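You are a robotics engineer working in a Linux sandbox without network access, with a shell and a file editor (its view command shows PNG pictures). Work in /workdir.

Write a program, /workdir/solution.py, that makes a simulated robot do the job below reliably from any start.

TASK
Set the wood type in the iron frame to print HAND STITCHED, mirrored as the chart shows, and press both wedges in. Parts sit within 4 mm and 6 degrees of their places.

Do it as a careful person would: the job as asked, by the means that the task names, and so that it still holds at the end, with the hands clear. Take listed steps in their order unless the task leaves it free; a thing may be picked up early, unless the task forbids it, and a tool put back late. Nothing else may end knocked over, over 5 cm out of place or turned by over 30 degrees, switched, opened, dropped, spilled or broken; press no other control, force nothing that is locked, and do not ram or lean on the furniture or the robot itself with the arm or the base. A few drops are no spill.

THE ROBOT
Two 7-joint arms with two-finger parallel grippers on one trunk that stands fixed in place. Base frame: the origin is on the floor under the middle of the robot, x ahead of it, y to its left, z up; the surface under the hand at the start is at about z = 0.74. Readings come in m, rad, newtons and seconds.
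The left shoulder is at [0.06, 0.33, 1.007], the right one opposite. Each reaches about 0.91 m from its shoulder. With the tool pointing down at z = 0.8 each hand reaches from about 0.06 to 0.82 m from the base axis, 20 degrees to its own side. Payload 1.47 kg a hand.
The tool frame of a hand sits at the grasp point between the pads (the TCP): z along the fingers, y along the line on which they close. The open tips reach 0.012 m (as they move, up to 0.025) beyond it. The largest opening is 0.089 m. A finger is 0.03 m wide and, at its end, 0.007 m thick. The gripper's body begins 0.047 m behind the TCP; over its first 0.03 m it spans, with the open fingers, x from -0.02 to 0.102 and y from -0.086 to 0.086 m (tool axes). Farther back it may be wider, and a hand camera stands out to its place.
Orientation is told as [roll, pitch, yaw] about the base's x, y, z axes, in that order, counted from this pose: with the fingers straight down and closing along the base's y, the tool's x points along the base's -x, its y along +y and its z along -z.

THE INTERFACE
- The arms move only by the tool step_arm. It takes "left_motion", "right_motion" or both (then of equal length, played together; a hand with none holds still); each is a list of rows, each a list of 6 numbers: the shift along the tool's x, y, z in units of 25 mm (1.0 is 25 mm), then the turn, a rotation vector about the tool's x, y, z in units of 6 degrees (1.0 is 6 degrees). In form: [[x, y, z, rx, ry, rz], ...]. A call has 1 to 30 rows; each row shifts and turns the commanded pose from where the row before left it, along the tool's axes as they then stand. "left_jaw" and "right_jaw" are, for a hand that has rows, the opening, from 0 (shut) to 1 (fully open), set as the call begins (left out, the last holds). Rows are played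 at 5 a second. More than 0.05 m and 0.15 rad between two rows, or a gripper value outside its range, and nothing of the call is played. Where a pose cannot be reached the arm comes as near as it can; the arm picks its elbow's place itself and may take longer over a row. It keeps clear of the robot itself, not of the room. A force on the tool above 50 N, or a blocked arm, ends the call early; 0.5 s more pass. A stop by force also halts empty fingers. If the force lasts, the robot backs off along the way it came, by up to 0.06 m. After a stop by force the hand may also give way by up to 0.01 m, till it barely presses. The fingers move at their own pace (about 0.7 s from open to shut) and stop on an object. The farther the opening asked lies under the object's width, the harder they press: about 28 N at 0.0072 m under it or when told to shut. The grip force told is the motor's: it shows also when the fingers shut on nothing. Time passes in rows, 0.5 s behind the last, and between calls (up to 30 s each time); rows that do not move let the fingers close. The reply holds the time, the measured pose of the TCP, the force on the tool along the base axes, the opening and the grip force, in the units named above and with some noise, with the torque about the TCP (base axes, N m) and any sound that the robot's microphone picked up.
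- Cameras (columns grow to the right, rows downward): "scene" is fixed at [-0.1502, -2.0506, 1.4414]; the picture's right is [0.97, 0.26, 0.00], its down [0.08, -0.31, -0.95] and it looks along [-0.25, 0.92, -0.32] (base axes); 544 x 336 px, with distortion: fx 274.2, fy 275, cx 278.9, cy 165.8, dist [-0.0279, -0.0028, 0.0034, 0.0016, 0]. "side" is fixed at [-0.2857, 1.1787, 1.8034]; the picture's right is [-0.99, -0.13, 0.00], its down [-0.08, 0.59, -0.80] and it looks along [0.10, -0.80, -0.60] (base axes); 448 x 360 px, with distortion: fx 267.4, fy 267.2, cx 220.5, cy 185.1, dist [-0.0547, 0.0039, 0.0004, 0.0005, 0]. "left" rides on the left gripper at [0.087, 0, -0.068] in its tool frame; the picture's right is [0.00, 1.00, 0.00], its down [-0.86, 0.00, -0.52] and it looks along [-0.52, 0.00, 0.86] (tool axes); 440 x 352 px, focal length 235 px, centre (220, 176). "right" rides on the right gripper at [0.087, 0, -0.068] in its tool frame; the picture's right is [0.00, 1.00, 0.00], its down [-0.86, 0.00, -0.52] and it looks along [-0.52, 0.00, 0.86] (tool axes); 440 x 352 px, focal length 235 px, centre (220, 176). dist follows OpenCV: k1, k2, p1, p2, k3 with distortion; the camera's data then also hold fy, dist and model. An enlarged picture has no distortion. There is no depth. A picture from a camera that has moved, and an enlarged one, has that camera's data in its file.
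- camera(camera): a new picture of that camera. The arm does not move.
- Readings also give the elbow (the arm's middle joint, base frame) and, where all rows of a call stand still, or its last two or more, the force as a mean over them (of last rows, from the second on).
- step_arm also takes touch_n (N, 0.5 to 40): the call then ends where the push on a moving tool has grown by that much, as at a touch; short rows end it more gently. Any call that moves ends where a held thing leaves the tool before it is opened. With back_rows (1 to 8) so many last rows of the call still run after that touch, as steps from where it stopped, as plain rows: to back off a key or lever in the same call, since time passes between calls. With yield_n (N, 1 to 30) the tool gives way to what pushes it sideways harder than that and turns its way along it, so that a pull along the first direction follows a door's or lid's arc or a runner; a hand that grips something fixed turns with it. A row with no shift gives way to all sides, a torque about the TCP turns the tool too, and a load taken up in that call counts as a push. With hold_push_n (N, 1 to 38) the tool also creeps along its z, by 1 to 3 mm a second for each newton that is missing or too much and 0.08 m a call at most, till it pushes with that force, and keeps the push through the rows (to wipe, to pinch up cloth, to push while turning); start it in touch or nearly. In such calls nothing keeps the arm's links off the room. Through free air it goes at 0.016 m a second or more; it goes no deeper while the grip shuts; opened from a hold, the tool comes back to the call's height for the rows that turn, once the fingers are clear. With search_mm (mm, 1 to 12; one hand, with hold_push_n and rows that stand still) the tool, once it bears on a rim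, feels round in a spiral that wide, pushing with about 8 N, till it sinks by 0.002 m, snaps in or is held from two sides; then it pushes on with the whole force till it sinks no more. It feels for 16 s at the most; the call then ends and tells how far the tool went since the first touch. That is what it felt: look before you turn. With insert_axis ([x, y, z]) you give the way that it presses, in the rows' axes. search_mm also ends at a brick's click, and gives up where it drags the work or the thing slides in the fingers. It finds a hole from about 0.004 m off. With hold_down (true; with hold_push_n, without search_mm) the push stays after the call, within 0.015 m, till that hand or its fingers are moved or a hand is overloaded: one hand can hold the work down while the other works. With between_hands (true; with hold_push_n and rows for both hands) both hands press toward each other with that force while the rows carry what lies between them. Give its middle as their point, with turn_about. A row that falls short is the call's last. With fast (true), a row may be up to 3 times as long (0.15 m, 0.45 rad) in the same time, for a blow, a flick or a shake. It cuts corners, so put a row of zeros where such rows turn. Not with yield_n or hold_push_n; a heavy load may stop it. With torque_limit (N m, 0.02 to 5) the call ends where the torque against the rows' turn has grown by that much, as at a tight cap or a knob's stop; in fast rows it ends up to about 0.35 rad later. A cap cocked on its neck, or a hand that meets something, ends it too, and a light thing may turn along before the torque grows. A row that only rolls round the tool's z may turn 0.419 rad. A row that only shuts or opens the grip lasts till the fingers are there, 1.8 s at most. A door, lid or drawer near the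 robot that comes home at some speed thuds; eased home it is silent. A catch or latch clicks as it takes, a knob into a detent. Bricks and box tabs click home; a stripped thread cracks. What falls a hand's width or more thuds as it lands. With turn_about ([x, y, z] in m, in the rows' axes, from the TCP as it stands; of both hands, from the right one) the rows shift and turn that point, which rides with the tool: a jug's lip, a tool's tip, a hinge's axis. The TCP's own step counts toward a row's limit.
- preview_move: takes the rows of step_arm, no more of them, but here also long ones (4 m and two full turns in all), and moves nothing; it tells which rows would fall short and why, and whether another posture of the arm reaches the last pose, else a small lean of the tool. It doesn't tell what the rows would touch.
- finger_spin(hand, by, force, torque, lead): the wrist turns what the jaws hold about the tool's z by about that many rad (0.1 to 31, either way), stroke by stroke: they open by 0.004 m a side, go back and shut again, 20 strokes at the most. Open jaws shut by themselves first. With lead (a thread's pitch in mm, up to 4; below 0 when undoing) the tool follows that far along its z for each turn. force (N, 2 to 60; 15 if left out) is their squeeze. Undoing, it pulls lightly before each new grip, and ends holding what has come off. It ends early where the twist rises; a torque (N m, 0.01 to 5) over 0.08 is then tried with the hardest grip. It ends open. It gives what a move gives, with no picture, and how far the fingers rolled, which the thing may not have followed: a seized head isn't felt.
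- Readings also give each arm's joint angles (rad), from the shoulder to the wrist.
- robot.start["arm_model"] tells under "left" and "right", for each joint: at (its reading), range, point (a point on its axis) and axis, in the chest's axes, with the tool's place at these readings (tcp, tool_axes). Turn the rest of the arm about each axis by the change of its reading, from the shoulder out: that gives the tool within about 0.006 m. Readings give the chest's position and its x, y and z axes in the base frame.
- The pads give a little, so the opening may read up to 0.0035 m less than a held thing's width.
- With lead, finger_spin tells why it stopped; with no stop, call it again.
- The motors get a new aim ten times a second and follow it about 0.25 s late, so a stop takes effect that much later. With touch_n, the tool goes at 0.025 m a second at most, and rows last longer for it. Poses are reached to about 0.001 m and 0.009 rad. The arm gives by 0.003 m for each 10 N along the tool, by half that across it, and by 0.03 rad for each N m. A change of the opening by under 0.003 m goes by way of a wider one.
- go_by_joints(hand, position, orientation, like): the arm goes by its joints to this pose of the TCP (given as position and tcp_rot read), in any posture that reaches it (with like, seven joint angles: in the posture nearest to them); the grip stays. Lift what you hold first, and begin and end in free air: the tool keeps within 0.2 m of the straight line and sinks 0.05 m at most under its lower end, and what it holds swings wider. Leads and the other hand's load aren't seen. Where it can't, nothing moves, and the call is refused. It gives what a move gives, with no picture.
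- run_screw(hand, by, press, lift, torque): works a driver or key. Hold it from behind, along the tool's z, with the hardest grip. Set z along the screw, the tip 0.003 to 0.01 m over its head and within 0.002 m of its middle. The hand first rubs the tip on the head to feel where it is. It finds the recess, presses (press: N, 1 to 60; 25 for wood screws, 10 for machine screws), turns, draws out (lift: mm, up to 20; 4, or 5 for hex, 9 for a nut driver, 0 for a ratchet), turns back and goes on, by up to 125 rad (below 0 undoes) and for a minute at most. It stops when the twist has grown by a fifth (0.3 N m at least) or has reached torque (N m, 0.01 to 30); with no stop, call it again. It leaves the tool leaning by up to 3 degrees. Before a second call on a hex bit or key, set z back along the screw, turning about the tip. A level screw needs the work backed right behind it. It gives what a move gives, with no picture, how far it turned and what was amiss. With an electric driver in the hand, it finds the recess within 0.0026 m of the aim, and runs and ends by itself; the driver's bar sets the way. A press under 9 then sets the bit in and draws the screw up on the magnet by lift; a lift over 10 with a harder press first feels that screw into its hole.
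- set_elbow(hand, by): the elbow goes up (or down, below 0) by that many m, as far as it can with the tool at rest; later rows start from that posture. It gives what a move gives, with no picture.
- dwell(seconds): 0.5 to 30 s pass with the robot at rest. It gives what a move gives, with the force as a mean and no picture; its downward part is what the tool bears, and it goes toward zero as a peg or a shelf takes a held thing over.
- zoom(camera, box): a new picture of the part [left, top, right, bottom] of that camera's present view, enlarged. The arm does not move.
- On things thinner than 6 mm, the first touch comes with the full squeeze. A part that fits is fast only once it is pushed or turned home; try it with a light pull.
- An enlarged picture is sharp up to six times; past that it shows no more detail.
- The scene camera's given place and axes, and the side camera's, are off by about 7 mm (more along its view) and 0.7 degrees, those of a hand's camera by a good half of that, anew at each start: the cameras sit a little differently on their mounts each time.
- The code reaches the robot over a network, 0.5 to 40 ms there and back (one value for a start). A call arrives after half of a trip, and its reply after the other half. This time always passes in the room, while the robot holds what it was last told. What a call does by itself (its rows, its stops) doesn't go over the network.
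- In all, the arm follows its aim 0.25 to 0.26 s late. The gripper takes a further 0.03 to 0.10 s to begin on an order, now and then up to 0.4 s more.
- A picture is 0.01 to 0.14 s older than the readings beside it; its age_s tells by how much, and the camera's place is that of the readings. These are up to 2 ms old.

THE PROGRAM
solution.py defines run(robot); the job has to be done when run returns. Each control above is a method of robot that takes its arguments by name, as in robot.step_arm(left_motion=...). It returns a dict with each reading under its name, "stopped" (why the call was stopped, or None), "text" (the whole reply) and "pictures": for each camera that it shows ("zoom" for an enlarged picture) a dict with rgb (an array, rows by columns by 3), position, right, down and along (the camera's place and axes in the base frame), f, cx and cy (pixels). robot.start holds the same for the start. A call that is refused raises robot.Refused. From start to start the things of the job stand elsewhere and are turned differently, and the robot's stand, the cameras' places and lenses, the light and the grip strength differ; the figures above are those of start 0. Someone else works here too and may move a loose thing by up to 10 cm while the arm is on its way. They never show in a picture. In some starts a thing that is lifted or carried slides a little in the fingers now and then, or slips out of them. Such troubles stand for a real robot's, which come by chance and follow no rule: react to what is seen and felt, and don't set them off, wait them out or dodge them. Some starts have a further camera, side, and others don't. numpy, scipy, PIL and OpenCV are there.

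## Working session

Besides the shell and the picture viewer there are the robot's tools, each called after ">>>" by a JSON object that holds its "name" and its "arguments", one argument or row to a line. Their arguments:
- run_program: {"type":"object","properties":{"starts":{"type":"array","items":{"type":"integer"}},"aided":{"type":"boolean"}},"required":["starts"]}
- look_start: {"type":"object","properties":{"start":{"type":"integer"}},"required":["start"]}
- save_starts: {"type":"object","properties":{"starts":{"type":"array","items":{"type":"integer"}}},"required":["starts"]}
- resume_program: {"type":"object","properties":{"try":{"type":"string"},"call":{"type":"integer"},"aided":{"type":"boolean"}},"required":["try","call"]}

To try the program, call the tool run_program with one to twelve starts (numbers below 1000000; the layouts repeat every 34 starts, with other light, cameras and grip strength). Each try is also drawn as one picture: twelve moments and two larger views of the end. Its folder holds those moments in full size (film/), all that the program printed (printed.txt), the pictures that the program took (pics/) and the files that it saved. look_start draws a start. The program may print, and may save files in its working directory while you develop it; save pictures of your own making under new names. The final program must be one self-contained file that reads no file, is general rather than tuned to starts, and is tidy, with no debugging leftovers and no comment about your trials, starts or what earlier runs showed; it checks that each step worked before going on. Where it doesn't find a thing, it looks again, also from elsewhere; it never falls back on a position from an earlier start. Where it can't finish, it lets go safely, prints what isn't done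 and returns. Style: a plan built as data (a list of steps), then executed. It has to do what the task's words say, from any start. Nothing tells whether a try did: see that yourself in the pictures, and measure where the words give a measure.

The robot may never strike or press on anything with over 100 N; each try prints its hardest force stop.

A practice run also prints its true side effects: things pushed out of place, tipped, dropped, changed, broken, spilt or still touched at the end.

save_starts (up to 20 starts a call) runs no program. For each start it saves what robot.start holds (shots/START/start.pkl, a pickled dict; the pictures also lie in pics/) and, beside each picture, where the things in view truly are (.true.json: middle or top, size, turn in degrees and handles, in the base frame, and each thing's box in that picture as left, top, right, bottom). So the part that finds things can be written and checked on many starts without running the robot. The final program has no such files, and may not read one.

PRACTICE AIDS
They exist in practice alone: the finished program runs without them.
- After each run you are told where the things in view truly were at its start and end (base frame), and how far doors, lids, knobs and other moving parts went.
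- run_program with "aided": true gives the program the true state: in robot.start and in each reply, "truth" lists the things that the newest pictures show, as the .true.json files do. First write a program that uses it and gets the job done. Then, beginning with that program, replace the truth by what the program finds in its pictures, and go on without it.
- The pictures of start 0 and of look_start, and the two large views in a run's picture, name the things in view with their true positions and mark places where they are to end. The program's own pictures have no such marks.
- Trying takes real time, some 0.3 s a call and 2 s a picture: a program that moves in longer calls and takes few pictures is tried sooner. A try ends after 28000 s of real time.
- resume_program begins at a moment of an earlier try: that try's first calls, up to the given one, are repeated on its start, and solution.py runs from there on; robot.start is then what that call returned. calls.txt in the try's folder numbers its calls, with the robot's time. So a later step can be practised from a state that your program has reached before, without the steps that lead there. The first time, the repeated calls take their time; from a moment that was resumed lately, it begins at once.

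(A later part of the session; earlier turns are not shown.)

```bash
cd /workdir; cat src/f_hand.py src/g_plan.py
```

```text
# ---------------------------------------------------------------- the arms

STRAIGHTEST_ELBOW = 0.62


class Arm:
    """One arm's joints: the forward model, and postures with the elbow up for many poses at once."""

    def __init__(self, start, name):
        model = start["arm_model"][name]
        chest = np.array(start["chest position"])
        self.side = 1 if name == "left" else -1
        self.at = np.array(model["at"])
        self.limits = np.array(model["range"])
        self.limits[3, 0] = STRAIGHTEST_ELBOW
        self.points = np.array(model["point"]) + chest
        self.axes = unit(np.array(model["axis"]))
        self.tcp = np.array(model["tcp"]) + chest
        self.tool = Rotation.from_matrix(np.array(model["tool_axes"]).T).as_matrix()
        self.shoulder = self.points[0]

    def forward(self, joints):
        """The tool's positions and axes, and each joint's points and axes."""
        turn, shift = np.tile(np.eye(3), (len(joints), 1, 1)), np.zeros((len(joints), 3))
        points, axes = [], []
        for i in range(7):
            points.append(turn @ self.points[i] + shift)
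            axes.append(turn @ self.axes[i])
            turn = turn @ spin(self.axes[i], joints[:, i] - self.at[i])
            shift = points[-1] - turn @ self.points[i]
        return turn @ self.tcp + shift, turn @ self.tool, np.stack(points, 1), np.stack(axes, 1)

    def solve(self, positions, tools, seed=None):
        """Joint angles for the poses, and their least distance from a limit (below 0: out of reach)."""
        if seed is None:
            away = positions - 0.2 * tools[:, :, 2] - self.shoulder
            joints = np.tile([0.0, 0.3, 0.0, 1.4, 0.0, 1.1, 0.0], (len(positions), 1))
            joints[:, 0] = -self.side * np.arctan2(away[:, 1], away[:, 0])
            _, now, _, axes = self.forward(joints)
            x_now, x_aim = now[:, :, 0], tools[:, :, 0]
            joints[:, 6] = np.arctan2((np.cross(x_now, x_aim) * axes[:, 6]).sum(1), (x_now * x_aim).sum(1))
        else:
            joints = seed.copy()
        free = np.array([1, 1, 0.05, 1, 1, 1, 1])
        for _ in range(20 if seed is None else 8):
            position, tool, points, axes = self.forward(joints)
            miss = np.concatenate([positions - position, 0.2 * turn_between(tool, tools)], 1)
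            slopes = np.concatenate([np.cross(axes, position[:, None] - points), 0.2 * axes], 2) * free[:, None]
            gram = slopes.transpose(0, 2, 1) @ slopes + 1e-4 * np.eye(6)
            step = (slopes @ np.linalg.solve(gram, miss[..., None]))[..., 0] * free
            joints += step * np.minimum(1, 0.4 / (np.abs(step).max(1, keepdims=True) + 1e-9))
        if seed is None:
            joints[:, 6] = wrap(joints[:, 6])
        room = np.minimum(joints - self.limits[:, 0], self.limits[:, 1] - joints).min(1)
        return joints, np.where(np.linalg.norm(miss, axis=1) < MM, room, -1.0)


class Hand:
    """One hand with its camera: moves, readings and pictures. load is the part it holds, in the tool's frame."""

    def __init__(self, robot, name):
        self.robot = robot
        self.name = name
        self.arm = Arm(robot.start, name)
        self.reply = robot.start
        self.mount = np.zeros(9)
        self.wood = None
        self.load = self.grip = None
        self.off_centre = [0.0]
        self.heard_snap = False

    def reading(self, name):
        return np.array(self.reply[f"{self.name}_{name}"])

    @property
    def pose(self):
        return (self.reading("position") + self.mount[6:],
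                Rotation.from_euler("xyz", self.reading("tcp_rot")).as_matrix() @ TOOL_DOWN)

    @property
    def opening(self):
        return float(self.reading("grip_width"))

    @property
    def held(self):
        """The load where it is in the room."""
        position, tool = self.pose
        return self.load.at(position + tool @ self.load.position, tool @ self.load.axes)

    def note_held(self, part):
        """Takes the part as the load. The pads square and centre it, so a steady offset across them is the camera's."""
        position, tool = self.pose
        axes = tool.T @ part.axes
        self.load = part.at((part.position - position) @ tool, least_turn(axes @ self.grip.turn[:, 1], Y) @ axes)
        self.load.position[1] = np.median(self.off_centre)

    def look_at_load(self):
        """Sees how the load sits between the fingers now. Returns the view."""
        view = self.view(2, self.held.position)
        position, tool = self.pose
        seen = fit_held(self.held, view, tool)
        if seen:
            self.off_centre.append((seen.position - position) @ tool[:, 1])
            self.note_held(seen)
        return view

    def pose_for(self, position, axes):
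        """The tool pose that gives the load this pose."""
        tool = axes @ self.load.axes.T
        return position - tool @ self.load.position, tool

    def play(self, rows, opening=None, **options):
        if opening is not None:
            options[self.name + "_jaw"] = float(np.clip(opening / FULL_OPENING, 0, 1))
        options[self.name + "_motion"] = np.asarray(rows, float).tolist()
        self.reply = self.robot.step_arm(**options)
        for line in self.reply["text"].splitlines():
            for sound in re.findall("snap|pop", line) if "heard" in line else []:
                self.heard_snap = sound == "snap"
        if self.load and self.opening < self.grip.width - 6 * MM:
            name, place, self.load = self.load.name, self.held.position, None
            raise Setback(f"{name} slipped out of the fingers", place, ROUND_ABOUT)
        return self.reply["stopped"]

    def rest(self, rows=1, opening=None, **options):
        return self.play(np.zeros((rows, 6)), opening, **options)

    def follow(self, positions, tools, **options):
        """Moves the tool through these poses, one to a row. Returns why it stopped early, or None."""
        start, axes = self.pose
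        before = np.r_[[axes], tools[:-1]]
        shifts = np.einsum("nc,nck->nk", np.diff(np.r_[[start], positions], axis=0), before)
        turns = Rotation.from_matrix(before.transpose(0, 2, 1) @ tools).as_rotvec()
        rows = np.r_[np.c_[shifts / ROW_SHIFT, turns / ROW_TURN], np.zeros((1, 6))]
        for first in range(0, len(rows), 30):
            if self.play(rows[first:first + 30], **options):
                return self.reply["stopped"]
        return None

    def glide(self, position, tool=None, pace=0.025, **options):
        """Moves the tool along a straight line, pace metres a row. Returns why it stopped early, or None."""
        start, axes = self.pose
        turn = turn_between(axes, axes if tool is None else tool)
        count = int(max(np.linalg.norm(position - start) / pace, np.linalg.norm(turn) / 0.1)) + 1
        shares = np.linspace(0, 1, count + 1)[1:, None]
        return self.follow(start + shares * (position - start), turn_by(shares * turn) @ axes, **options)

    def swing(self, position, tool):
        """Goes by the joints, high over the bench."""
        joints = self.arm.solve(position[None], tool[None])[0][0]
        self.reply = self.robot.go_by_joints(
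            hand=self.name, position=(position - self.mount[6:]).tolist(), like=joints.tolist(),
            orientation=Rotation.from_matrix(tool @ TOOL_DOWN).as_euler("xyz").tolist())
        self.rest(1, None if self.load else FULL_OPENING)

    def view(self, zoom, point=None):
        """The camera's whole field, made sharp by enlarged tiles: everywhere, or only round the point."""
        self.reply = {**self.reply, **self.robot.camera(camera=self.name)}
        whole = self.reply["pictures"][self.name]
        corners = grid(range(zoom), range(zoom)) * PICTURE
        if point is not None:
            pixel = View(whole, self.mount, self.opening, self.wood).project(point)
            corners = [np.clip(np.round(pixel * zoom - PICTURE / 2), 0, PICTURE * (zoom - 1))]
        boxes = [(np.r_[corner, corner + PICTURE] / zoom).tolist() for corner in corners]
        tiles = [self.robot.zoom(camera=self.name, box=box)["pictures"]["zoom"] for box in boxes]
        gap = self.opening + (3 * MM if self.load else 0)
        return View(stitch(whole, tiles, zoom), self.mount, gap, self.wood)


# ---------------------------------------------------------------- room for the hand

def hand_shape(width, opening, load=None):
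    """The hand as boxes along the tool's axes (middles, half sizes), its fingers anywhere between two openings."""
    tip, near, far = np.array([finger_reach(width), width / 2, opening / 2]) / MM
    finger = np.array([[[-15, near, tip - 20], [15, far + 7, tip]],
                       [[-15, near, tip - 45], [15, far + 14, tip - 18]],
                       [[-17, near, -50], [17, far + 30, tip - 38]]])
    body = [[[-20, -86, -77], [102, 86, -47]], [[-45, -60, -200], [110, 60, -77]]]
    spans = np.r_[finger, finger * [1, -1, 1], body] * MM
    if load:
        spans = np.r_[spans, [[load.corners().min(0), load.corners().max(0)]]]
    return spans.mean(1), np.abs(spans[:, 1] - spans[:, 0]) / 2


def lowest(shape, tools):
    """How far above the TCP the shape's lowest point lies."""
    up = tools[..., 2, :]
    return (up @ shape[0].T - np.abs(up) @ shape[1].T).min(-1)


def way_out(tool):
    """The direction closest to straight up in which open fingers slide off a part."""
    return unit(Z - tool[:, 1] * tool[2, 1])


def clearance(shape, positions, tool, boxes):
    """How far the shape stays from the boxes, for each position of the tool, by the best separating plane."""
    if not boxes:
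        return np.ones(len(positions))
    middles, halves = shape
    sides = np.array([box.axes.T for box in boxes]) @ tool
    own = np.broadcast_to(np.eye(3), sides.shape)
    crossed = np.cross(own[:, :, None], sides[:, None]).reshape(-1, 9, 3)
    crossed[np.linalg.norm(crossed, axis=2) < 1e-3] = X
    normals = np.concatenate([own, sides, unit(crossed)], 1)
    radii = np.einsum("bnk,bk->bn", np.abs(normals @ sides.transpose(0, 2, 1)), [box.half for box in boxes])
    middle = np.einsum("bnc,bc->bn", normals, np.array([box.position for box in boxes]) @ tool)
    apart = (middle[..., None] - normals @ middles.T) - (normals @ (positions @ tool).T).transpose(2, 0, 1)[..., None]
    return (np.abs(apart) - radii[..., None] - np.abs(normals) @ halves.T).max(2).min((1, 2))


def within_reach(shape, position, tool, boxes):
    """The boxes that the shape could meet if the tool moved a little from this pose."""
    return [box for box in boxes if box.distance(position) < 0.25
            and clearance(shape, position[None], tool, [box])[0] < 0.04]


def crowding(room, margin):
    """What it costs to work with so little room."""
    return np.where(room < margin, np.inf, (np.maximum(4.5 * MM - room, 0) / (2.2 * MM)) ** 2)


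def postures(arm, positions, tools, scene):
    """The arm's joints for the poses, and a cost that is infinite where it cannot work there."""
    joints, room = arm.solve(positions, tools)
    room = np.minimum(room, arm.solve(positions + 0.06 * Z, tools, joints)[1])
    wrists = arm.forward(joints)[2][:, 4]
    fine = (room > 0.15) & (wrists[:, 2] > TABLE_Z + 0.125) & (positions[:, 1] * arm.side > -0.25)
    if scene.chart:
        fine &= scene.chart.distance(wrists) > 0.07
    costs = np.where(fine, 3 * np.maximum(0.4 - room, 0), np.inf)
    for position, tool in scene.misses:
        costs += (np.linalg.norm(positions - position, axis=1) < 0.03) * (1 + 3 * (angle_between(tools, tool) < 0.2))
    return joints, costs


def look_pose(target, distance, heading, slant):
    """The tool pose whose camera looks at the target from that distance, slanting from straight down."""
    tool = spin(Z, heading) @ spin(Y, CAMERA_LEAN - slant) @ TOOL_DOWN
    return target - tool @ (CAMERA_AXES[:, 2] * distance + CAMERA_AT), tool


def viewpoints(arm, point, distance, scene, first_heading):
    """Up to four safe poses, with their joints, that see the point from directions as different as can be."""
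    headings, slants = grid(first_heading + np.radians(range(0, 360, 15)), [0.8, 0.55, 0.3, 0.1]).T
    positions, tools = look_pose(point, distance, headings, slants)
    joints, costs = postures(arm, positions, tools, scene)
    shape = hand_shape(0.03, FULL_OPENING)
    fine = np.isfinite(costs) & (positions[:, 2] + lowest(shape, tools) > scene.ceiling)
    for i in np.flatnonzero(fine) if scene.chart else []:
        fine[i] = clearance(shape, positions[i:i + 1], tools[i], [scene.chart])[0] > 0.02
    rays = tools @ CAMERA_AXES[:, 2]
    apart = np.where(fine, 2 + slants, 0)
    chosen = []
    while len(chosen) < 4 and apart.max() > 0.15:
        chosen.append(apart.argmax())
        apart = np.minimum(apart, np.linalg.norm(rays - rays[chosen[-1]], axis=1))
    return [(positions[i], tools[i], joints[i]) for i in sorted(chosen, key=lambda i: joints[i, 6])]


def course(hand, position, tool, joints, shape, scene, pace):
    """Poses, one to a row, that lead through free air to this pose; None where the chart is in the way.

    The hand keeps its lowest point on a straight line, or bows towards the shoulder, and turns as its joints would.
    """
    start, axes = hand.pose
    now, actual = hand.arm.solve(start[None], axes[None])[0][0], hand.reading("joint angles")
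    roll = actual[6] + actual[4] * np.cos(actual[5])
    now[6] = roll + wrap(now[6] - roll)
    errors = turn_between(hand.arm.forward(np.array([now, joints]))[1], np.array([axes, tool]))
    floors = start[2] + lowest(shape, axes), position[2] + lowest(shape, tool)
    inward = unit(hand.arm.shoulder - (start + position) / 2)

    def path(shares, arch):
        turned = np.interp(shares, [arch, 1 - arch], [0, 1])[:, None]
        seeds = now + turned * (joints - now)
        tools = turn_by((1 - turned) * errors[0] + turned * errors[1]) @ hand.arm.forward(seeds)[1]
        places = start + shares[:, None] * (position - start)
        places[:, 2] = np.interp(shares, [0, 1], floors) - lowest(shape, tools)
        return places + arch * np.sin(np.pi * shares)[:, None] * inward, tools, seeds

    fine = np.linspace(0, 1, 41)
    ways = []
    for arch in (0, 0.05, 0.1, 0.16, 0.24):
        places, tools, seeds = path(fine, arch)
        room = [clearance(shape, p[None], t, [scene.chart] * (scene.chart is not None))[0]
                for p, t in zip(places, tools)]
        if min(room) >= min(0.02, room[0] - MM, room[-1] - MM):
            ways.append((hand.arm.solve(places, tools, seeds)[1].min() < -0.2, arch, places, tools))
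            if not ways[-1][0]:
                break
    if not ways:
        return None
    _, arch, places, tools = min(ways)
    steps = np.maximum(np.linalg.norm(np.diff(places, axis=0), axis=1) / pace,
                       angle_between(tools[:-1], tools[1:]) / 0.13)
    rows = np.r_[0, np.cumsum(steps + 1e-6)]
    places, tools, _ = path(np.interp(np.linspace(0, rows[-1], int(rows[-1]) + 2), rows, fine), arch)
    return places[1:], tools[1:]


# ---------------------------------------------------------------- picking and placing

# A way to hold a part: the tool's axes and a choice of places for the TCP, both in the part's frame, with their costs.
Grip = namedtuple("Grip", "turn width offsets costs")
# A grip that this hand can take from this opening and in this posture.
Hold = namedtuple("Hold", "hand grip opening joints")
# Poses that all have the same face up, with their costs; final ones lie in the forme.
Stance = namedtuple("Stance", "positions axes costs final")
# One pick and place. end is the part where it is put, joints the posture there.
Transfer = namedtuple("Transfer", "cost hold offset end joints final")

MOST_TILT = np.radians(63)
RELEASE_GAP = 7 * MM
HEADINGS = np.radians(range(0, 360, 30))


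def pinches(middle, half, across, least=38):
    """The grips that close along this direction on a box about the middle, with at least so many square mm of pad."""
    along_face = np.cross(across, np.roll(across, 1) if across[2] else Z)
    sides = np.array([along_face, np.cross(across, along_face)])
    spans = np.linalg.norm(sides * half, axis=1)
    width = 2 * np.linalg.norm(across * half)
    face = grid(*np.linspace(-0.92, 0.92, 12) * spans[:, None]) @ sides
    tips = grid(np.arange(-36, 37, 2), [0], np.arange(-27, 16, 2)) * MM
    for sign, angle in itertools.product((1, -1), np.radians(range(0, 360, 15))):
        along = spin(across, angle) @ along_face
        turn = np.column_stack([np.cross(sign * across, along), sign * across, along])
        x, _, z = np.moveaxis(face @ turn - tips[:, None], -1, 0)
        covered = (np.abs(x) < 14 * MM) & (z < -MM) & (z > -28 * MM)
        contact = covered.mean(1) * 4 * spans.prod() / MM ** 2
        lever = np.linalg.norm(covered @ face, axis=1) / np.maximum(covered.sum(1), 1)
        costs = 90 / np.maximum(contact, 1) + lever / 0.02 + np.abs(tips[:, 0]) / 0.06
        keep = (contact > least) & (z.min(1) > -60 * MM) & (tips[:, 2] < (face @ turn)[:, 2].max())
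        yield Grip(turn, width, middle + (tips[keep] - finger_reach(width) * Z) @ turn.T, costs[keep])


@functools.cache
def grips_for(name):
    """Every grip on two opposite faces of a piece, or on a wedge's body or knob."""
    if name != "wedge":
        return [grip for across in np.eye(3) for grip in pinches(np.zeros(3), size_of(name) / 2, across)]
    body = Box([0, 0, -5 * MM], np.eye(3), np.array([7.8, 12, 6]) * MM)
    grips = [grip for across in (X, Y) for grip in pinches(body.position, body.half, across, least=70)]
    for across in spin(Z, np.radians([45, 135])) @ X:
        for turn, width, offsets, costs in pinches(12 * MM * Z, np.array([7.4, 7.4, 5]) * MM, across):
            keep = clearance(hand_shape(width, width), offsets, turn, [body]) > 1.5 * MM
            keep &= np.abs(offsets @ turn[:, 0] - 12 * MM * turn[2, 0]) < 11 * MM
            grips += [Grip(turn, width, offsets[keep], costs[keep] + 4)] * bool(keep.any())
    return grips


def tilt_of(tool):
    return np.arccos(np.clip(-tool[2, 2], -1, 1))


def holds_for(part, hands, scene, boxes, margin):
    """The ways in which the hands can take the part from where it lies among these boxes."""
    boxes = [box for box in boxes if box.distance(part.position) < 0.2]
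    grips = [grip for grip in grips_for(part.name)
             if tilt_of(part.axes @ grip.turn) < MOST_TILT and abs(part.axes[2] @ grip.turn[:, 1]) < 0.72]
    tools = part.axes @ np.array([grip.turn for grip in grips])
    middles = part.to_base([grip.offsets[grip.costs.argmin()] for grip in grips])
    reached = [(hand, *postures(hand.arm, middles, tools, scene)) for hand in hands]
    holds = []
    for i, (grip, tool) in enumerate(zip(grips, tools)):
        able = [(hand, joints[i], costs[i]) for hand, joints, costs in reached if np.isfinite(costs[i])]
        near = within_reach(hand_shape(grip.width, grip.width + 0.01), middles[i], tool, boxes) if able else []
        for slack, worry in ((10 * MM, 0), (5 * MM, 1.5)) if able else ():
            shape = hand_shape(grip.width, grip.width + slack)
            offsets, costs = grip.offsets, grip.costs + worry + (tilt_of(tool) / 0.6) ** 2 + 4 * tool[2, 1] ** 2
            room = np.ones(len(offsets))
            for step in (0, 12 * MM, 28 * MM):
                room = np.minimum(room, clearance(shape, part.to_base(offsets) + way_out(tool) * step, tool, near))
                offsets, costs, room = offsets[room >= margin], costs[room >= margin], room[room >= margin]
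            costs = costs + crowding(room, margin)
            holds += [Hold(hand, Grip(grip.turn, grip.width, offsets, costs + cost), grip.width + slack, joints)
                      for hand, joints, cost in able if len(offsets)]
    return holds


def present_hold(hand):
    """The hold that the hand has on its load."""
    turn = hand.load.axes.T
    grip = Grip(turn, hand.grip.width, -(turn @ hand.load.position)[None], np.zeros(1))
    return Hold(hand, grip, hand.opening, hand.reading("joint angles"))


def is_buried(part, scene):
    """Whether another part lies over this one."""
    over = [box for other in scene.parts if other is not part for box in other.boxes()]
    room = clearance((np.zeros((1, 3)), part.half[None]), part.position + np.outer([0, 6, 14], Z) * MM, part.axes, over)
    return room.min() < min(room[0], 0) - 2.5 * MM


def slot_stance(slot, frame):
    count = len(slot.turns)
    return Stance(np.tile(frame.to_base(slot.place), (count, 1)), frame.axes @ slot.turns, np.zeros(count), True)


def open_spots(part, hands, scene, goal, but):
    """Level spots in the open and well within the bench's edges, with their costs as a stop on the way to the goal."""
    spots = grid(np.arange(0.3, 0.8, 0.015), np.arange(-0.5, 0.5, 0.015), [TABLE_Z])
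    for tray in scene.trays:
        spots[tray.distance(spots + 0.01 * Z) < 0, 2] += TRAY_FLOOR
    things = [box.corners() for box in scene.trays + scene.frame.boxes()] + [[p.position] for p in scene.parts]
    borders = ConvexHull(np.concatenate(things)[:, :2]).equations
    inside = (spots[:, :2] @ borders[:, :2].T + borders[:, 2]).max(1) < -0.025
    room = np.min([box.distance(spots + 2 * MM * Z) for box in scene.obstacles(but)], 0) - part.half.max()
    arm = min((hand.arm for hand in hands), key=lambda arm: np.linalg.norm(goal - arm.shoulder))
    stretch = np.linalg.norm((spots - arm.shoulder)[:, :2], axis=1)
    costs = (3 * (np.linalg.norm(spots - part.position, axis=1) + np.linalg.norm(spots - goal, axis=1)
                  - np.linalg.norm(goal - part.position))
             + 60 * np.maximum(0.06 - room, 0) + 40 * np.clip(stretch - 0.62, 0, 0.1)
             + 4 * (spots[:, 1] * arm.side < -0.2))
    costs[~inside | (room < 0.022)] = np.inf
    chosen, left = [], costs.copy()
    while len(chosen) < 20 and np.isfinite(left.min()):
        chosen.append(left.argmin())
        left[np.linalg.norm(spots - spots[chosen[-1]], axis=1) < 0.05] = np.inf
    return spots[chosen], costs[chosen]


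def work_left(part):
    """A guess at what it still costs to set a part that rests like this."""
    return 7 + 10 * (1 - np.round(part.axes[2, 2]))


def open_stances(part, hands, scene, goal, but=None):
    """The ways to put the part down in the open, one for each face that it can rest on."""
    spots, costs = open_spots(part, hands, scene, goal, but)
    spot, heading = grid(range(len(spots)), range(len(HEADINGS))).astype(int).T
    stances = []
    for up in (Z, X, -X) if part.name == "wedge" else (Z, X, -X, Y, -Y, -Z):
        axes = spin(Z, HEADINGS) @ least_turn(up, Z)
        awkward = 0.25 * angle_between(axes, scene.frame.axes) if up[2] > 0 else 0.6 * (1 + axes[:, 0, 2])
        stances.append(Stance(spots[spot] + Z * (np.abs(up) @ part.half), axes[heading],
                              costs[spot] + awkward[heading], False))
    return stances if len(spots) else []


def transfers(part, holds, stances, scene, boxes, margin):
    """Ways to bring the part from these holds into these stances, the promising ones first."""
    pairs = []
    for hold, stance in itertools.product(holds, stances):
        tool = stance.axes[0] @ hold.grip.turn
        tilt = tilt_of(tool)
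        if tilt < (np.radians(35) if stance.final else MOST_TILT + 0.1) and abs(tool[2, 1]) < 0.1:
            cost = 3 + (tilt / (0.16 if stance.final else 0.6)) ** 2
            ahead = 0 if stance.final else work_left(part.at(part.position, stance.axes[0]))
            pairs.append((cost + ahead + hold.grip.costs.min(), cost, hold, stance))
    for _, cost, hold, stance in sorted(pairs, key=lambda pair: pair[0]):
        turn, width, offsets, grip_costs = hold.grip
        shape = hand_shape(width, width + RELEASE_GAP)
        tools = stance.axes @ turn
        middles = stance.positions + stance.axes @ offsets[grip_costs.argmin()]
        joints, costs = postures(hold.hand.arm, middles, tools, scene)
        costs += stance.costs + 0.15 * np.abs(joints - hold.joints).max(1)
        for i in np.argsort(costs)[:min(10, np.isfinite(costs).sum())]:
            near = within_reach(shape, middles[i], tools[i], boxes)
            room = clearance(shape, stance.positions[i] + offsets @ stance.axes[i].T, tools[i], near)
            total = grip_costs + crowding(room, margin)
            if np.isfinite(total.min()):
                yield Transfer(cost + costs[i] + total.min(), hold, offsets[total.argmin()],
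                               part.at(stance.positions[i], stance.axes[i]), joints[i], stance.final)
                break


def best_transfer(part, holds, stances, scene, margin):
    """The best of the first few ways to bring the part into one of the stances, or None."""
    found = itertools.islice(transfers(part, holds, stances, scene, scene.boxes(but=part), margin), 5)
    return min(found, key=lambda move: move.cost + (0 if move.final else work_left(move.end)), default=None)


def plan_transfers(part, slot, hands, scene, margin):
    """A cheap series of transfers that ends with the part in the slot; empty if none is found."""
    boxes, goal = scene.boxes(but=part), slot_stance(slot, scene.frame)
    order = itertools.count()
    queue = [(0, next(order), part, [])]
    for _ in range(12):
        if not queue:
            break
        _, _, state, moves = heapq.heappop(queue)
        if moves and moves[-1].final:
            return moves
        holds = holds_for(state, hands, scene, boxes, margin)
        found = list(itertools.islice(transfers(state, holds, [goal], scene, boxes, margin), 5))
        if min((move.cost for move in found), default=np.inf) > 10:
            stances = open_stances(state, hands, scene, goal.positions[0], but=part)
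            found += itertools.islice(transfers(state, holds, stances, scene, boxes, margin), 5)
        for move in found:
            cost = sum(step.cost for step in moves + [move]) + (0 if move.final else 1.3 * work_left(move.end))
            heapq.heappush(queue, (cost, next(order), move.end, moves + [move]))
    return next((moves for *_, moves in sorted(queue) if moves[-1].final), [])
```

```bash
cd /workdir; cat src/h_bench.py src/e_scene.py
```

```text
# ---------------------------------------------------------------- getting about and looking round

PARKING = np.array([0.36, 0.48, 1.02])
FACING_OUT = spin(Z, np.pi) @ TOOL_DOWN
SURVEY_SPOTS = [(x, 0.41) for x in (0.34, 0.47, 0.6, 0.73)] + [(x, 0.12) for x in (0.73, 0.6, 0.47, 0.34)]
HOVER = 0.06


class Scout:
    """Brings the hands about through free air, one at a time, and keeps the scene up to date with their cameras."""

    def __init__(self, robot):
        self.hands = [Hand(robot, name) for name in ("left", "right")]
        self.scene = Scene()
        self.puzzles = {}
        self.counted = 0
        self.headings = itertools.count(np.pi, 0.9)

    def rise(self, hand):
        """Lifts the hand, and what it holds, above everything on the bench."""
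        position, tool = hand.pose
        way = Z if hand.load else way_out(tool)
        lack = self.scene.ceiling - position[2] - lowest(hand_shape(hand.opening, hand.opening, hand.load), tool)
        if lack > 3 * MM:
            hand.glide(position + way * lack / way[2], pace=0.012)

    def travel(self, hand, position, tool, joints, opening=None):
        """Brings the tool to a pose above the parts; the other hand makes way."""
        for other in self.hands:
            if other is not hand:
                self.park(other)
        self.fly(hand, position, tool, joints, opening)

    def fly(self, hand, position, tool, joints, opening):
        def way():
            widths = sorted([hand.opening, opening or hand.opening])
            return course(hand, position, tool, joints, hand_shape(*widths, hand.load), self.scene,
                          0.03 if hand.load else 0.045)

        self.rise(hand)
        twisted = abs(hand.reading("joint angles")[2]) > 0.8 and not hand.load
        path = None if twisted else way()
        if path is None:
            self.park(hand)
            path = way()
        stopped = "there is no free way" if path is None else hand.follow(*path, opening=opening)
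        if stopped or np.linalg.norm(hand.pose[0] - position) > 8 * MM or angle_between(hand.pose[1], tool) > 0.08:
            self.scene.misses.append((position, tool))
            raise Setback(f"the {hand.name} hand did not get through: {stopped}")

    def hover(self, hand, place, tool, joints, opening=None):
        """Brings the tool to where it can come straight down to this pose."""
        way = Z if hand.load else way_out(tool)
        width = opening or hand.opening
        lack = self.scene.ceiling - place[2] - lowest(hand_shape(width, width, hand.load), tool)
        self.travel(hand, place + way * max(HOVER, lack / way[2]), tool, joints, opening)

    def park(self, hand):
        """Takes the hand out of the way, and into a good posture."""
        spot = PARKING * [1, hand.arm.side, 1]
        if np.linalg.norm(hand.pose[0] - spot) < 0.02:
            return
        if hand.pose[0][2] < 0.95:
            self.rise(hand)
            position = hand.pose[0]
            inward = (hand.arm.shoulder - position) * [1, 1, 0]
            hand.glide(position + inward * max(1 - 0.45 / np.linalg.norm(inward), 0) + Z * max(0.95 - position[2], 0),
                       pace=0.04)
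        for _ in range(3):
            with contextlib.suppress(hand.robot.Refused):
                return hand.swing(spot, FACING_OUT)
            hand.glide(hand.pose[0] + (spot + 0.1 * Z - hand.pose[0]) / 3, pace=0.04)
        raise Setback(f"the {hand.name} hand finds no way aside")

    def views_of(self, hand, point, distance, look):
        """What look() gives from up to four sides of the point."""
        views = []
        for position, tool, joints in viewpoints(hand.arm, point, distance, self.scene, next(self.headings)):
            self.travel(hand, position, tool, joints, FULL_OPENING)
            views.append(look())
        return views

    def survey(self):
        """Looks over the whole bench, finds the frame and the furniture, and sets the cameras right by the frame."""
        scene, views = self.scene, []
        for hand in self.hands:
            self.park(hand)
        for hand in self.hands:
            for x, y in SURVEY_SPOTS:
                hand.swing(*look_pose(np.array([x, y * hand.arm.side, TABLE_Z]), 0.32, np.pi, 0))
                views.append(hand.view(3))
            hand.wood = np.median([view.wood for view in views[-len(SURVEY_SPOTS):]], 0)
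            self.park(hand)
        bench = Bench(views, TABLE_Z + FRAME_HEIGHT)
        frame = locate_frame(bench) or scene.frame
        if frame is None:
            raise Setback("the frame is not in sight")
        scene.trays = locate_trays(bench, views)
        scene.chart = locate_chart(Bench(views, TABLE_Z), scene.trays)
        close = [view for hand in self.hands
                 for view in self.views_of(hand, frame.position, 0.22, functools.partial(hand.view, 2))]
        over = [view for view in views if view.shows(view.project(frame.position))]
        if scene.frame:
            self.sight_frame(over + close, guess=min(frame.both_ways(),
                                                     key=lambda way: angle_between(way.axes, scene.frame.axes)))
        else:
            self.calibrate(frame, over + close)
            for view in views + close:
                view.refresh()
            scene.trays = locate_trays(Bench(views, TABLE_Z + FRAME_HEIGHT), views)
        self.puzzles = self.take_stock(views + close, frame.position, EVERYWHERE)
        self.counted = len(scene.parts)

    def calibrate(self, guess, views):
        """Finds the frame's place and the errors of both cameras together, and the frame's front by its label."""
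        mounts = [hand.mount for hand in self.hands]
        frame, _ = fit_frame(guess, views, np.array([12, 12, 8, 5, 3, 2]) * MM, mounts=mounts)
        frame = max(frame.both_ways(), key=lambda way: label_shown(way, views))
        frame, share = fit_frame(frame, views, np.array([2, 1.2, 1.2]) * MM, mounts=mounts)
        front, back = (label_shown(way, views) for way in frame.both_ways())
        if share < 0.4 or front < back + 0.1:
            for mount in mounts:
                mount[:] = 0
            raise Setback("the frame and its label are not seen clearly")
        self.scene.frame = frame

    def explore(self, place, radius):
        """Looks at a place from several sides, and takes stock there."""
        if radius == EVERYWHERE:
            return self.survey()
        point = np.r_[place[:2], PART_LEVEL]
        for hand in sorted(self.hands, key=lambda hand: np.linalg.norm(hand.arm.shoulder - point)):
            views = self.views_of(hand, point, 0.16 + radius, functools.partial(
                hand.view, 3, point if radius <= CLOSE_BY else None))
            if len(views) > 1:
                if self.scene.frame.covers(point, radius):
                    self.sight_frame(views)
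                self.take_stock(views, point, radius)
                self.counted = max(self.counted, len(self.scene.parts))
                return

    def look_again(self, place, least):
        """Explores a place, and wider round it for as long as a part is missing."""
        for radius in (CLOSE_BY, ROUND_ABOUT, EVERYWHERE):
            if radius >= least:
                self.explore(place, radius)
                if len(self.scene.parts) >= self.counted:
                    return

    def sight_frame(self, views, load=None, guess=None):
        """Follows the frame where it has shifted."""
        far = np.array([10, 8, 5, 3, 2, 1.2, 1.2]) * MM
        fits = []
        for start, reaches in ((self.scene.frame, far[3:]), (guess or self.scene.frame, far)):
            scene = copy.deepcopy(self.scene)
            scene.move_frame(start)
            others = [box for part in scene.parts + [load] * bool(load) for box in part.boxes()]
            fits.append(fit_frame(start, views, reaches, others))
            if fits[-1][1] > 0.85:
                break
        frame, share = fits[-1] if fits[-1][1] > fits[0][1] + 0.08 else fits[0]
        if share < 0.45:
            raise Setback("the frame is not where it was", self.scene.frame.position, EVERYWHERE)
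        self.scene.move_frame(frame)

    def confirm(self, part, views):
        """Whether the views show the part at about its place; if so it takes over what they show."""
        def trial(shift, reaches, spread, doubt):
            guess = fit_part(part.at(part.position + shift, part.axes), views, np.array(reaches) * MM, others, spread)
            return guess.read(views, others, trust=min(part.lead, 25)).credit - doubt, guess

        others, far = self.scene.boxes(but=part), [3, 2, 1.2, 0.8]
        trials = [(0, far[2:], SLIDING, 0), (0, far, SLIDING, 0.02)] + [(0, far, ANY_WAY, 0.08)] * (len(views) > 1)
        trials += [(self.scene.frame.axes @ way * 2.2 * MM, far[2:], SLIDING, 0.04) for way in (X, -X, Y, -Y)]
        _, seen = max(itertools.starmap(trial, trials), key=lambda found: found[0])
        packed = any(slot.holds(seen, self.scene.frame) for row in SLOTS.values() for slot in row)
        if seen.credit < (0.35 if packed else CREDIBLE):
            return False
        vars(part).update(vars(seen.level()))
        return True

    def take_stock(self, views, point, radius):
        """Brings the parts round the point up to date. Returns, by kind of part, the places that stay unexplained."""
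        def wanted(points):
            free = True if scene.chart is None else scene.chart.distance(points) > 0
            return free & (np.linalg.norm((points - point)[..., :2], axis=-1) < radius) & (np.abs(points[..., 1]) < 0.6)

        scene = self.scene
        lost = [part for part in scene.parts if wanted(part.position) and not (part.sure and self.confirm(part, views))]
        scene.parts = [part for part in scene.parts if part not in lost]
        for slot in (slot for row in SLOTS.values() for slot in row[:-1]):
            block = slot.block(scene.frame)
            if (wanted(block.position) and rests(block, scene.boxes(), 4 * MM) and self.confirm(block, views)
                    and block.sure and slot.holds(block, scene.frame) and rests(block, scene.boxes(), 2 * MM)):
                scene.parts.append(block)
        puzzles = {Block: find_blocks(views, scene, wanted)[:6], Wedge: find_wedges(views, scene, wanted)[:6]}
        for part in lost:
            if part.sure and is_plausible(part, scene.boxes()):
                scene.parts += [part] * bool(is_buried(part, scene) or self.confirm(part, views))
        for part in scene.parts:
            if wanted(part.position) and radius < EVERYWHERE:
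                part.just_seen = True
        return puzzles


# ---------------------------------------------------------------- the scene

TABLE = Box([0.6, 0, TABLE_Z - 0.2], np.eye(3), [1, 1.5, 0.2])


def locate_trays(bench, views):
    """The trays as whole boxes."""
    pale = bench.pale.copy()
    trays = []
    for _ in range(2):
        score, x, y, yaw = bench.match(pale, TRAY_HALF, range(-90, 90, 3))
        if score > 0.55:
            tray = Box([x, y, TABLE_Z + TRAY_HEIGHT / 2], spin(Z, yaw), [*TRAY_HALF, TRAY_HEIGHT / 2])
            trays.append(fit_part(tray, views, (4 * MM, 2 * MM, MM), spread=SLIDING))
            pale[tray.distance(bench.cells) < 5 * MM] = 0
    return trays


def tray_boxes(tray):
    """A tray as solid boxes: its floor and its four rims."""
    x, y, z = tray.half
    rims = [([-x, -y], [x, TRAY_RIM - y]), ([-x, y - TRAY_RIM], [x, y]),
            ([-x, -y], [TRAY_RIM - x, y]), ([x - TRAY_RIM, -y], [x, y])]
    return ([box_between(tray, [-x, -y, -z], [x, y, TRAY_FLOOR - z])]
            + [box_between(tray, [*low, -z], [*high, z]) for low, high in rims])


def locate_chart(bench, trays):
    """The leaning chart as a solid box, found by its white foot; None where that is out of sight."""
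    pale = bench.pale * (bench.seen > 0)
    for tray in trays:
        pale[tray.distance(bench.cells + Z * 0.01) < 0.025] = 0
    span = np.arange(-90, 91) * bench.CELL
    offsets = grid(span, span, [0]).reshape(len(span), len(span), 3)
    found = []
    for yaw in np.radians(range(-40, 41, 2)):
        behind, aside, _ = np.moveaxis(offsets @ spin(Z, yaw), -1, 0)
        kernel = (np.abs(aside) < CHART_HALF_WIDTH) * (np.abs(behind) < 0.012) * np.sign(behind)
        scores = cv2.filter2D(pale.astype(np.float32), -1, (kernel / (kernel > 0).sum()).astype(np.float32),
                              borderType=cv2.BORDER_CONSTANT) * (bench.cells[..., 0] > 0.55)
        found.append((scores.max(), *bench.cells.reshape(-1, 3)[scores.argmax(), :2], yaw))
    score, x, y, yaw = max(found)
    if score < 0.45:
        return None
    foot = Box([x, y, TABLE_Z], spin(Z, yaw) @ spin(Y, -CHART_SLOPE), np.zeros(3))
    side = CHART_HALF_WIDTH + 0.01 + (1 - score) * 0.2
    return box_between(foot, [-0.01, -side, -0.2], [0.32, side, 0])


class Slot:
    """A piece's place in the forme. Type is packed against the right end; a wedge stands at the left end."""

    def __init__(self, row, index):
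        self.row, self.index, self.name = row, index, FORME[row][index]
        x = CHANNEL_HALF[0] - (sum(WIDTH[name] for name in FORME[row][:index]) + WIDTH[self.name] / 2) * MM
        z = TYPE_HEIGHT / 2
        if self.name == "wedge":
            x, z = WEDGE_HALF[0] + 0.4 * MM - CHANNEL_HALF[0], WEDGE_HALF[2] + MM
        self.place = np.array([x, ROW_Y[row], z - CHANNEL_DEPTH])
        self.turns = spin(Z, [0, np.pi] if self.name == "wedge" else [0])

    def __str__(self):
        return f"{self.name} (place {self.index + 1} from the right in the {self.row} row)"

    def block(self, frame):
        """A block, yet unread, that stands in this place."""
        return Block(frame.to_base(self.place), frame.axes, size_of(self.name) / 2)

    def holds(self, part, frame):
        close = (np.abs(frame.to_local(part.position) - self.place) < np.array([3.5, 2, 2]) * MM).all()
        return (part.name == self.name and close
                and angle_between(frame.axes @ self.turns, part.axes).min() < np.radians(5))


SLOTS = {row: [Slot(row, index) for index in range(len(names))] for row, names in FORME.items()}


class Scene:
    """What stands on the bench, as far as it has been seen. misses are tool poses at which a move went wrong."""

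    def __init__(self):
        self.frame = self.chart = None
        self.trays, self.parts, self.misses = [], [], []

    def obstacles(self, but=None):
        """All boxes but the table and the trays' floors."""
        return (self.frame.boxes() + [rim for tray in self.trays for rim in tray_boxes(tray)[1:]]
                + [self.chart] * (self.chart is not None)
                + [box for part in self.parts if part is not but for box in part.boxes()])

    def boxes(self, but=None):
        return [TABLE] + [tray_boxes(tray)[0] for tray in self.trays] + self.obstacles(but)

    @property
    def ceiling(self):
        """The height above which the hands are clear of all parts."""
        return max([TABLE_Z + 0.05] + [part.corners()[:, 2].max() for part in self.parts]) + 15 * MM

    def on_frame(self):
        return [part for part in self.parts if self.frame.covers(part.points(), -2 * MM).any()]

    def move_frame(self, frame):
        """Gives the frame a new place; what lies on it goes along."""
        for part in self.on_frame() if self.frame else []:
            if self.frame.covers(part.position, 0):
                part.position = frame.to_base(self.frame.to_local(part.position))
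                part.axes = frame.axes @ self.frame.axes.T @ part.axes
        self.frame = frame

    def row(self, row):
        """The pieces that are set in this row, from its right end up to the first gap."""
        pieces = (next((part for part in self.parts if slot.holds(part, self.frame)), None) for slot in SLOTS[row])
        return list(itertools.takewhile(bool, pieces))

    def loose(self):
        """The parts that are neither set nor known as spare letters."""
        done = [part for row in FORME for part in self.row(row)]
        return [part for part in self.parts if part not in done and not (part.name in SPARES and part.sure)]

    def strays(self):
        """What lies in or on the frame without being set there."""
        done = [part for row in FORME for part in self.row(row)]
        return [part for part in self.on_frame() if part not in done]
```

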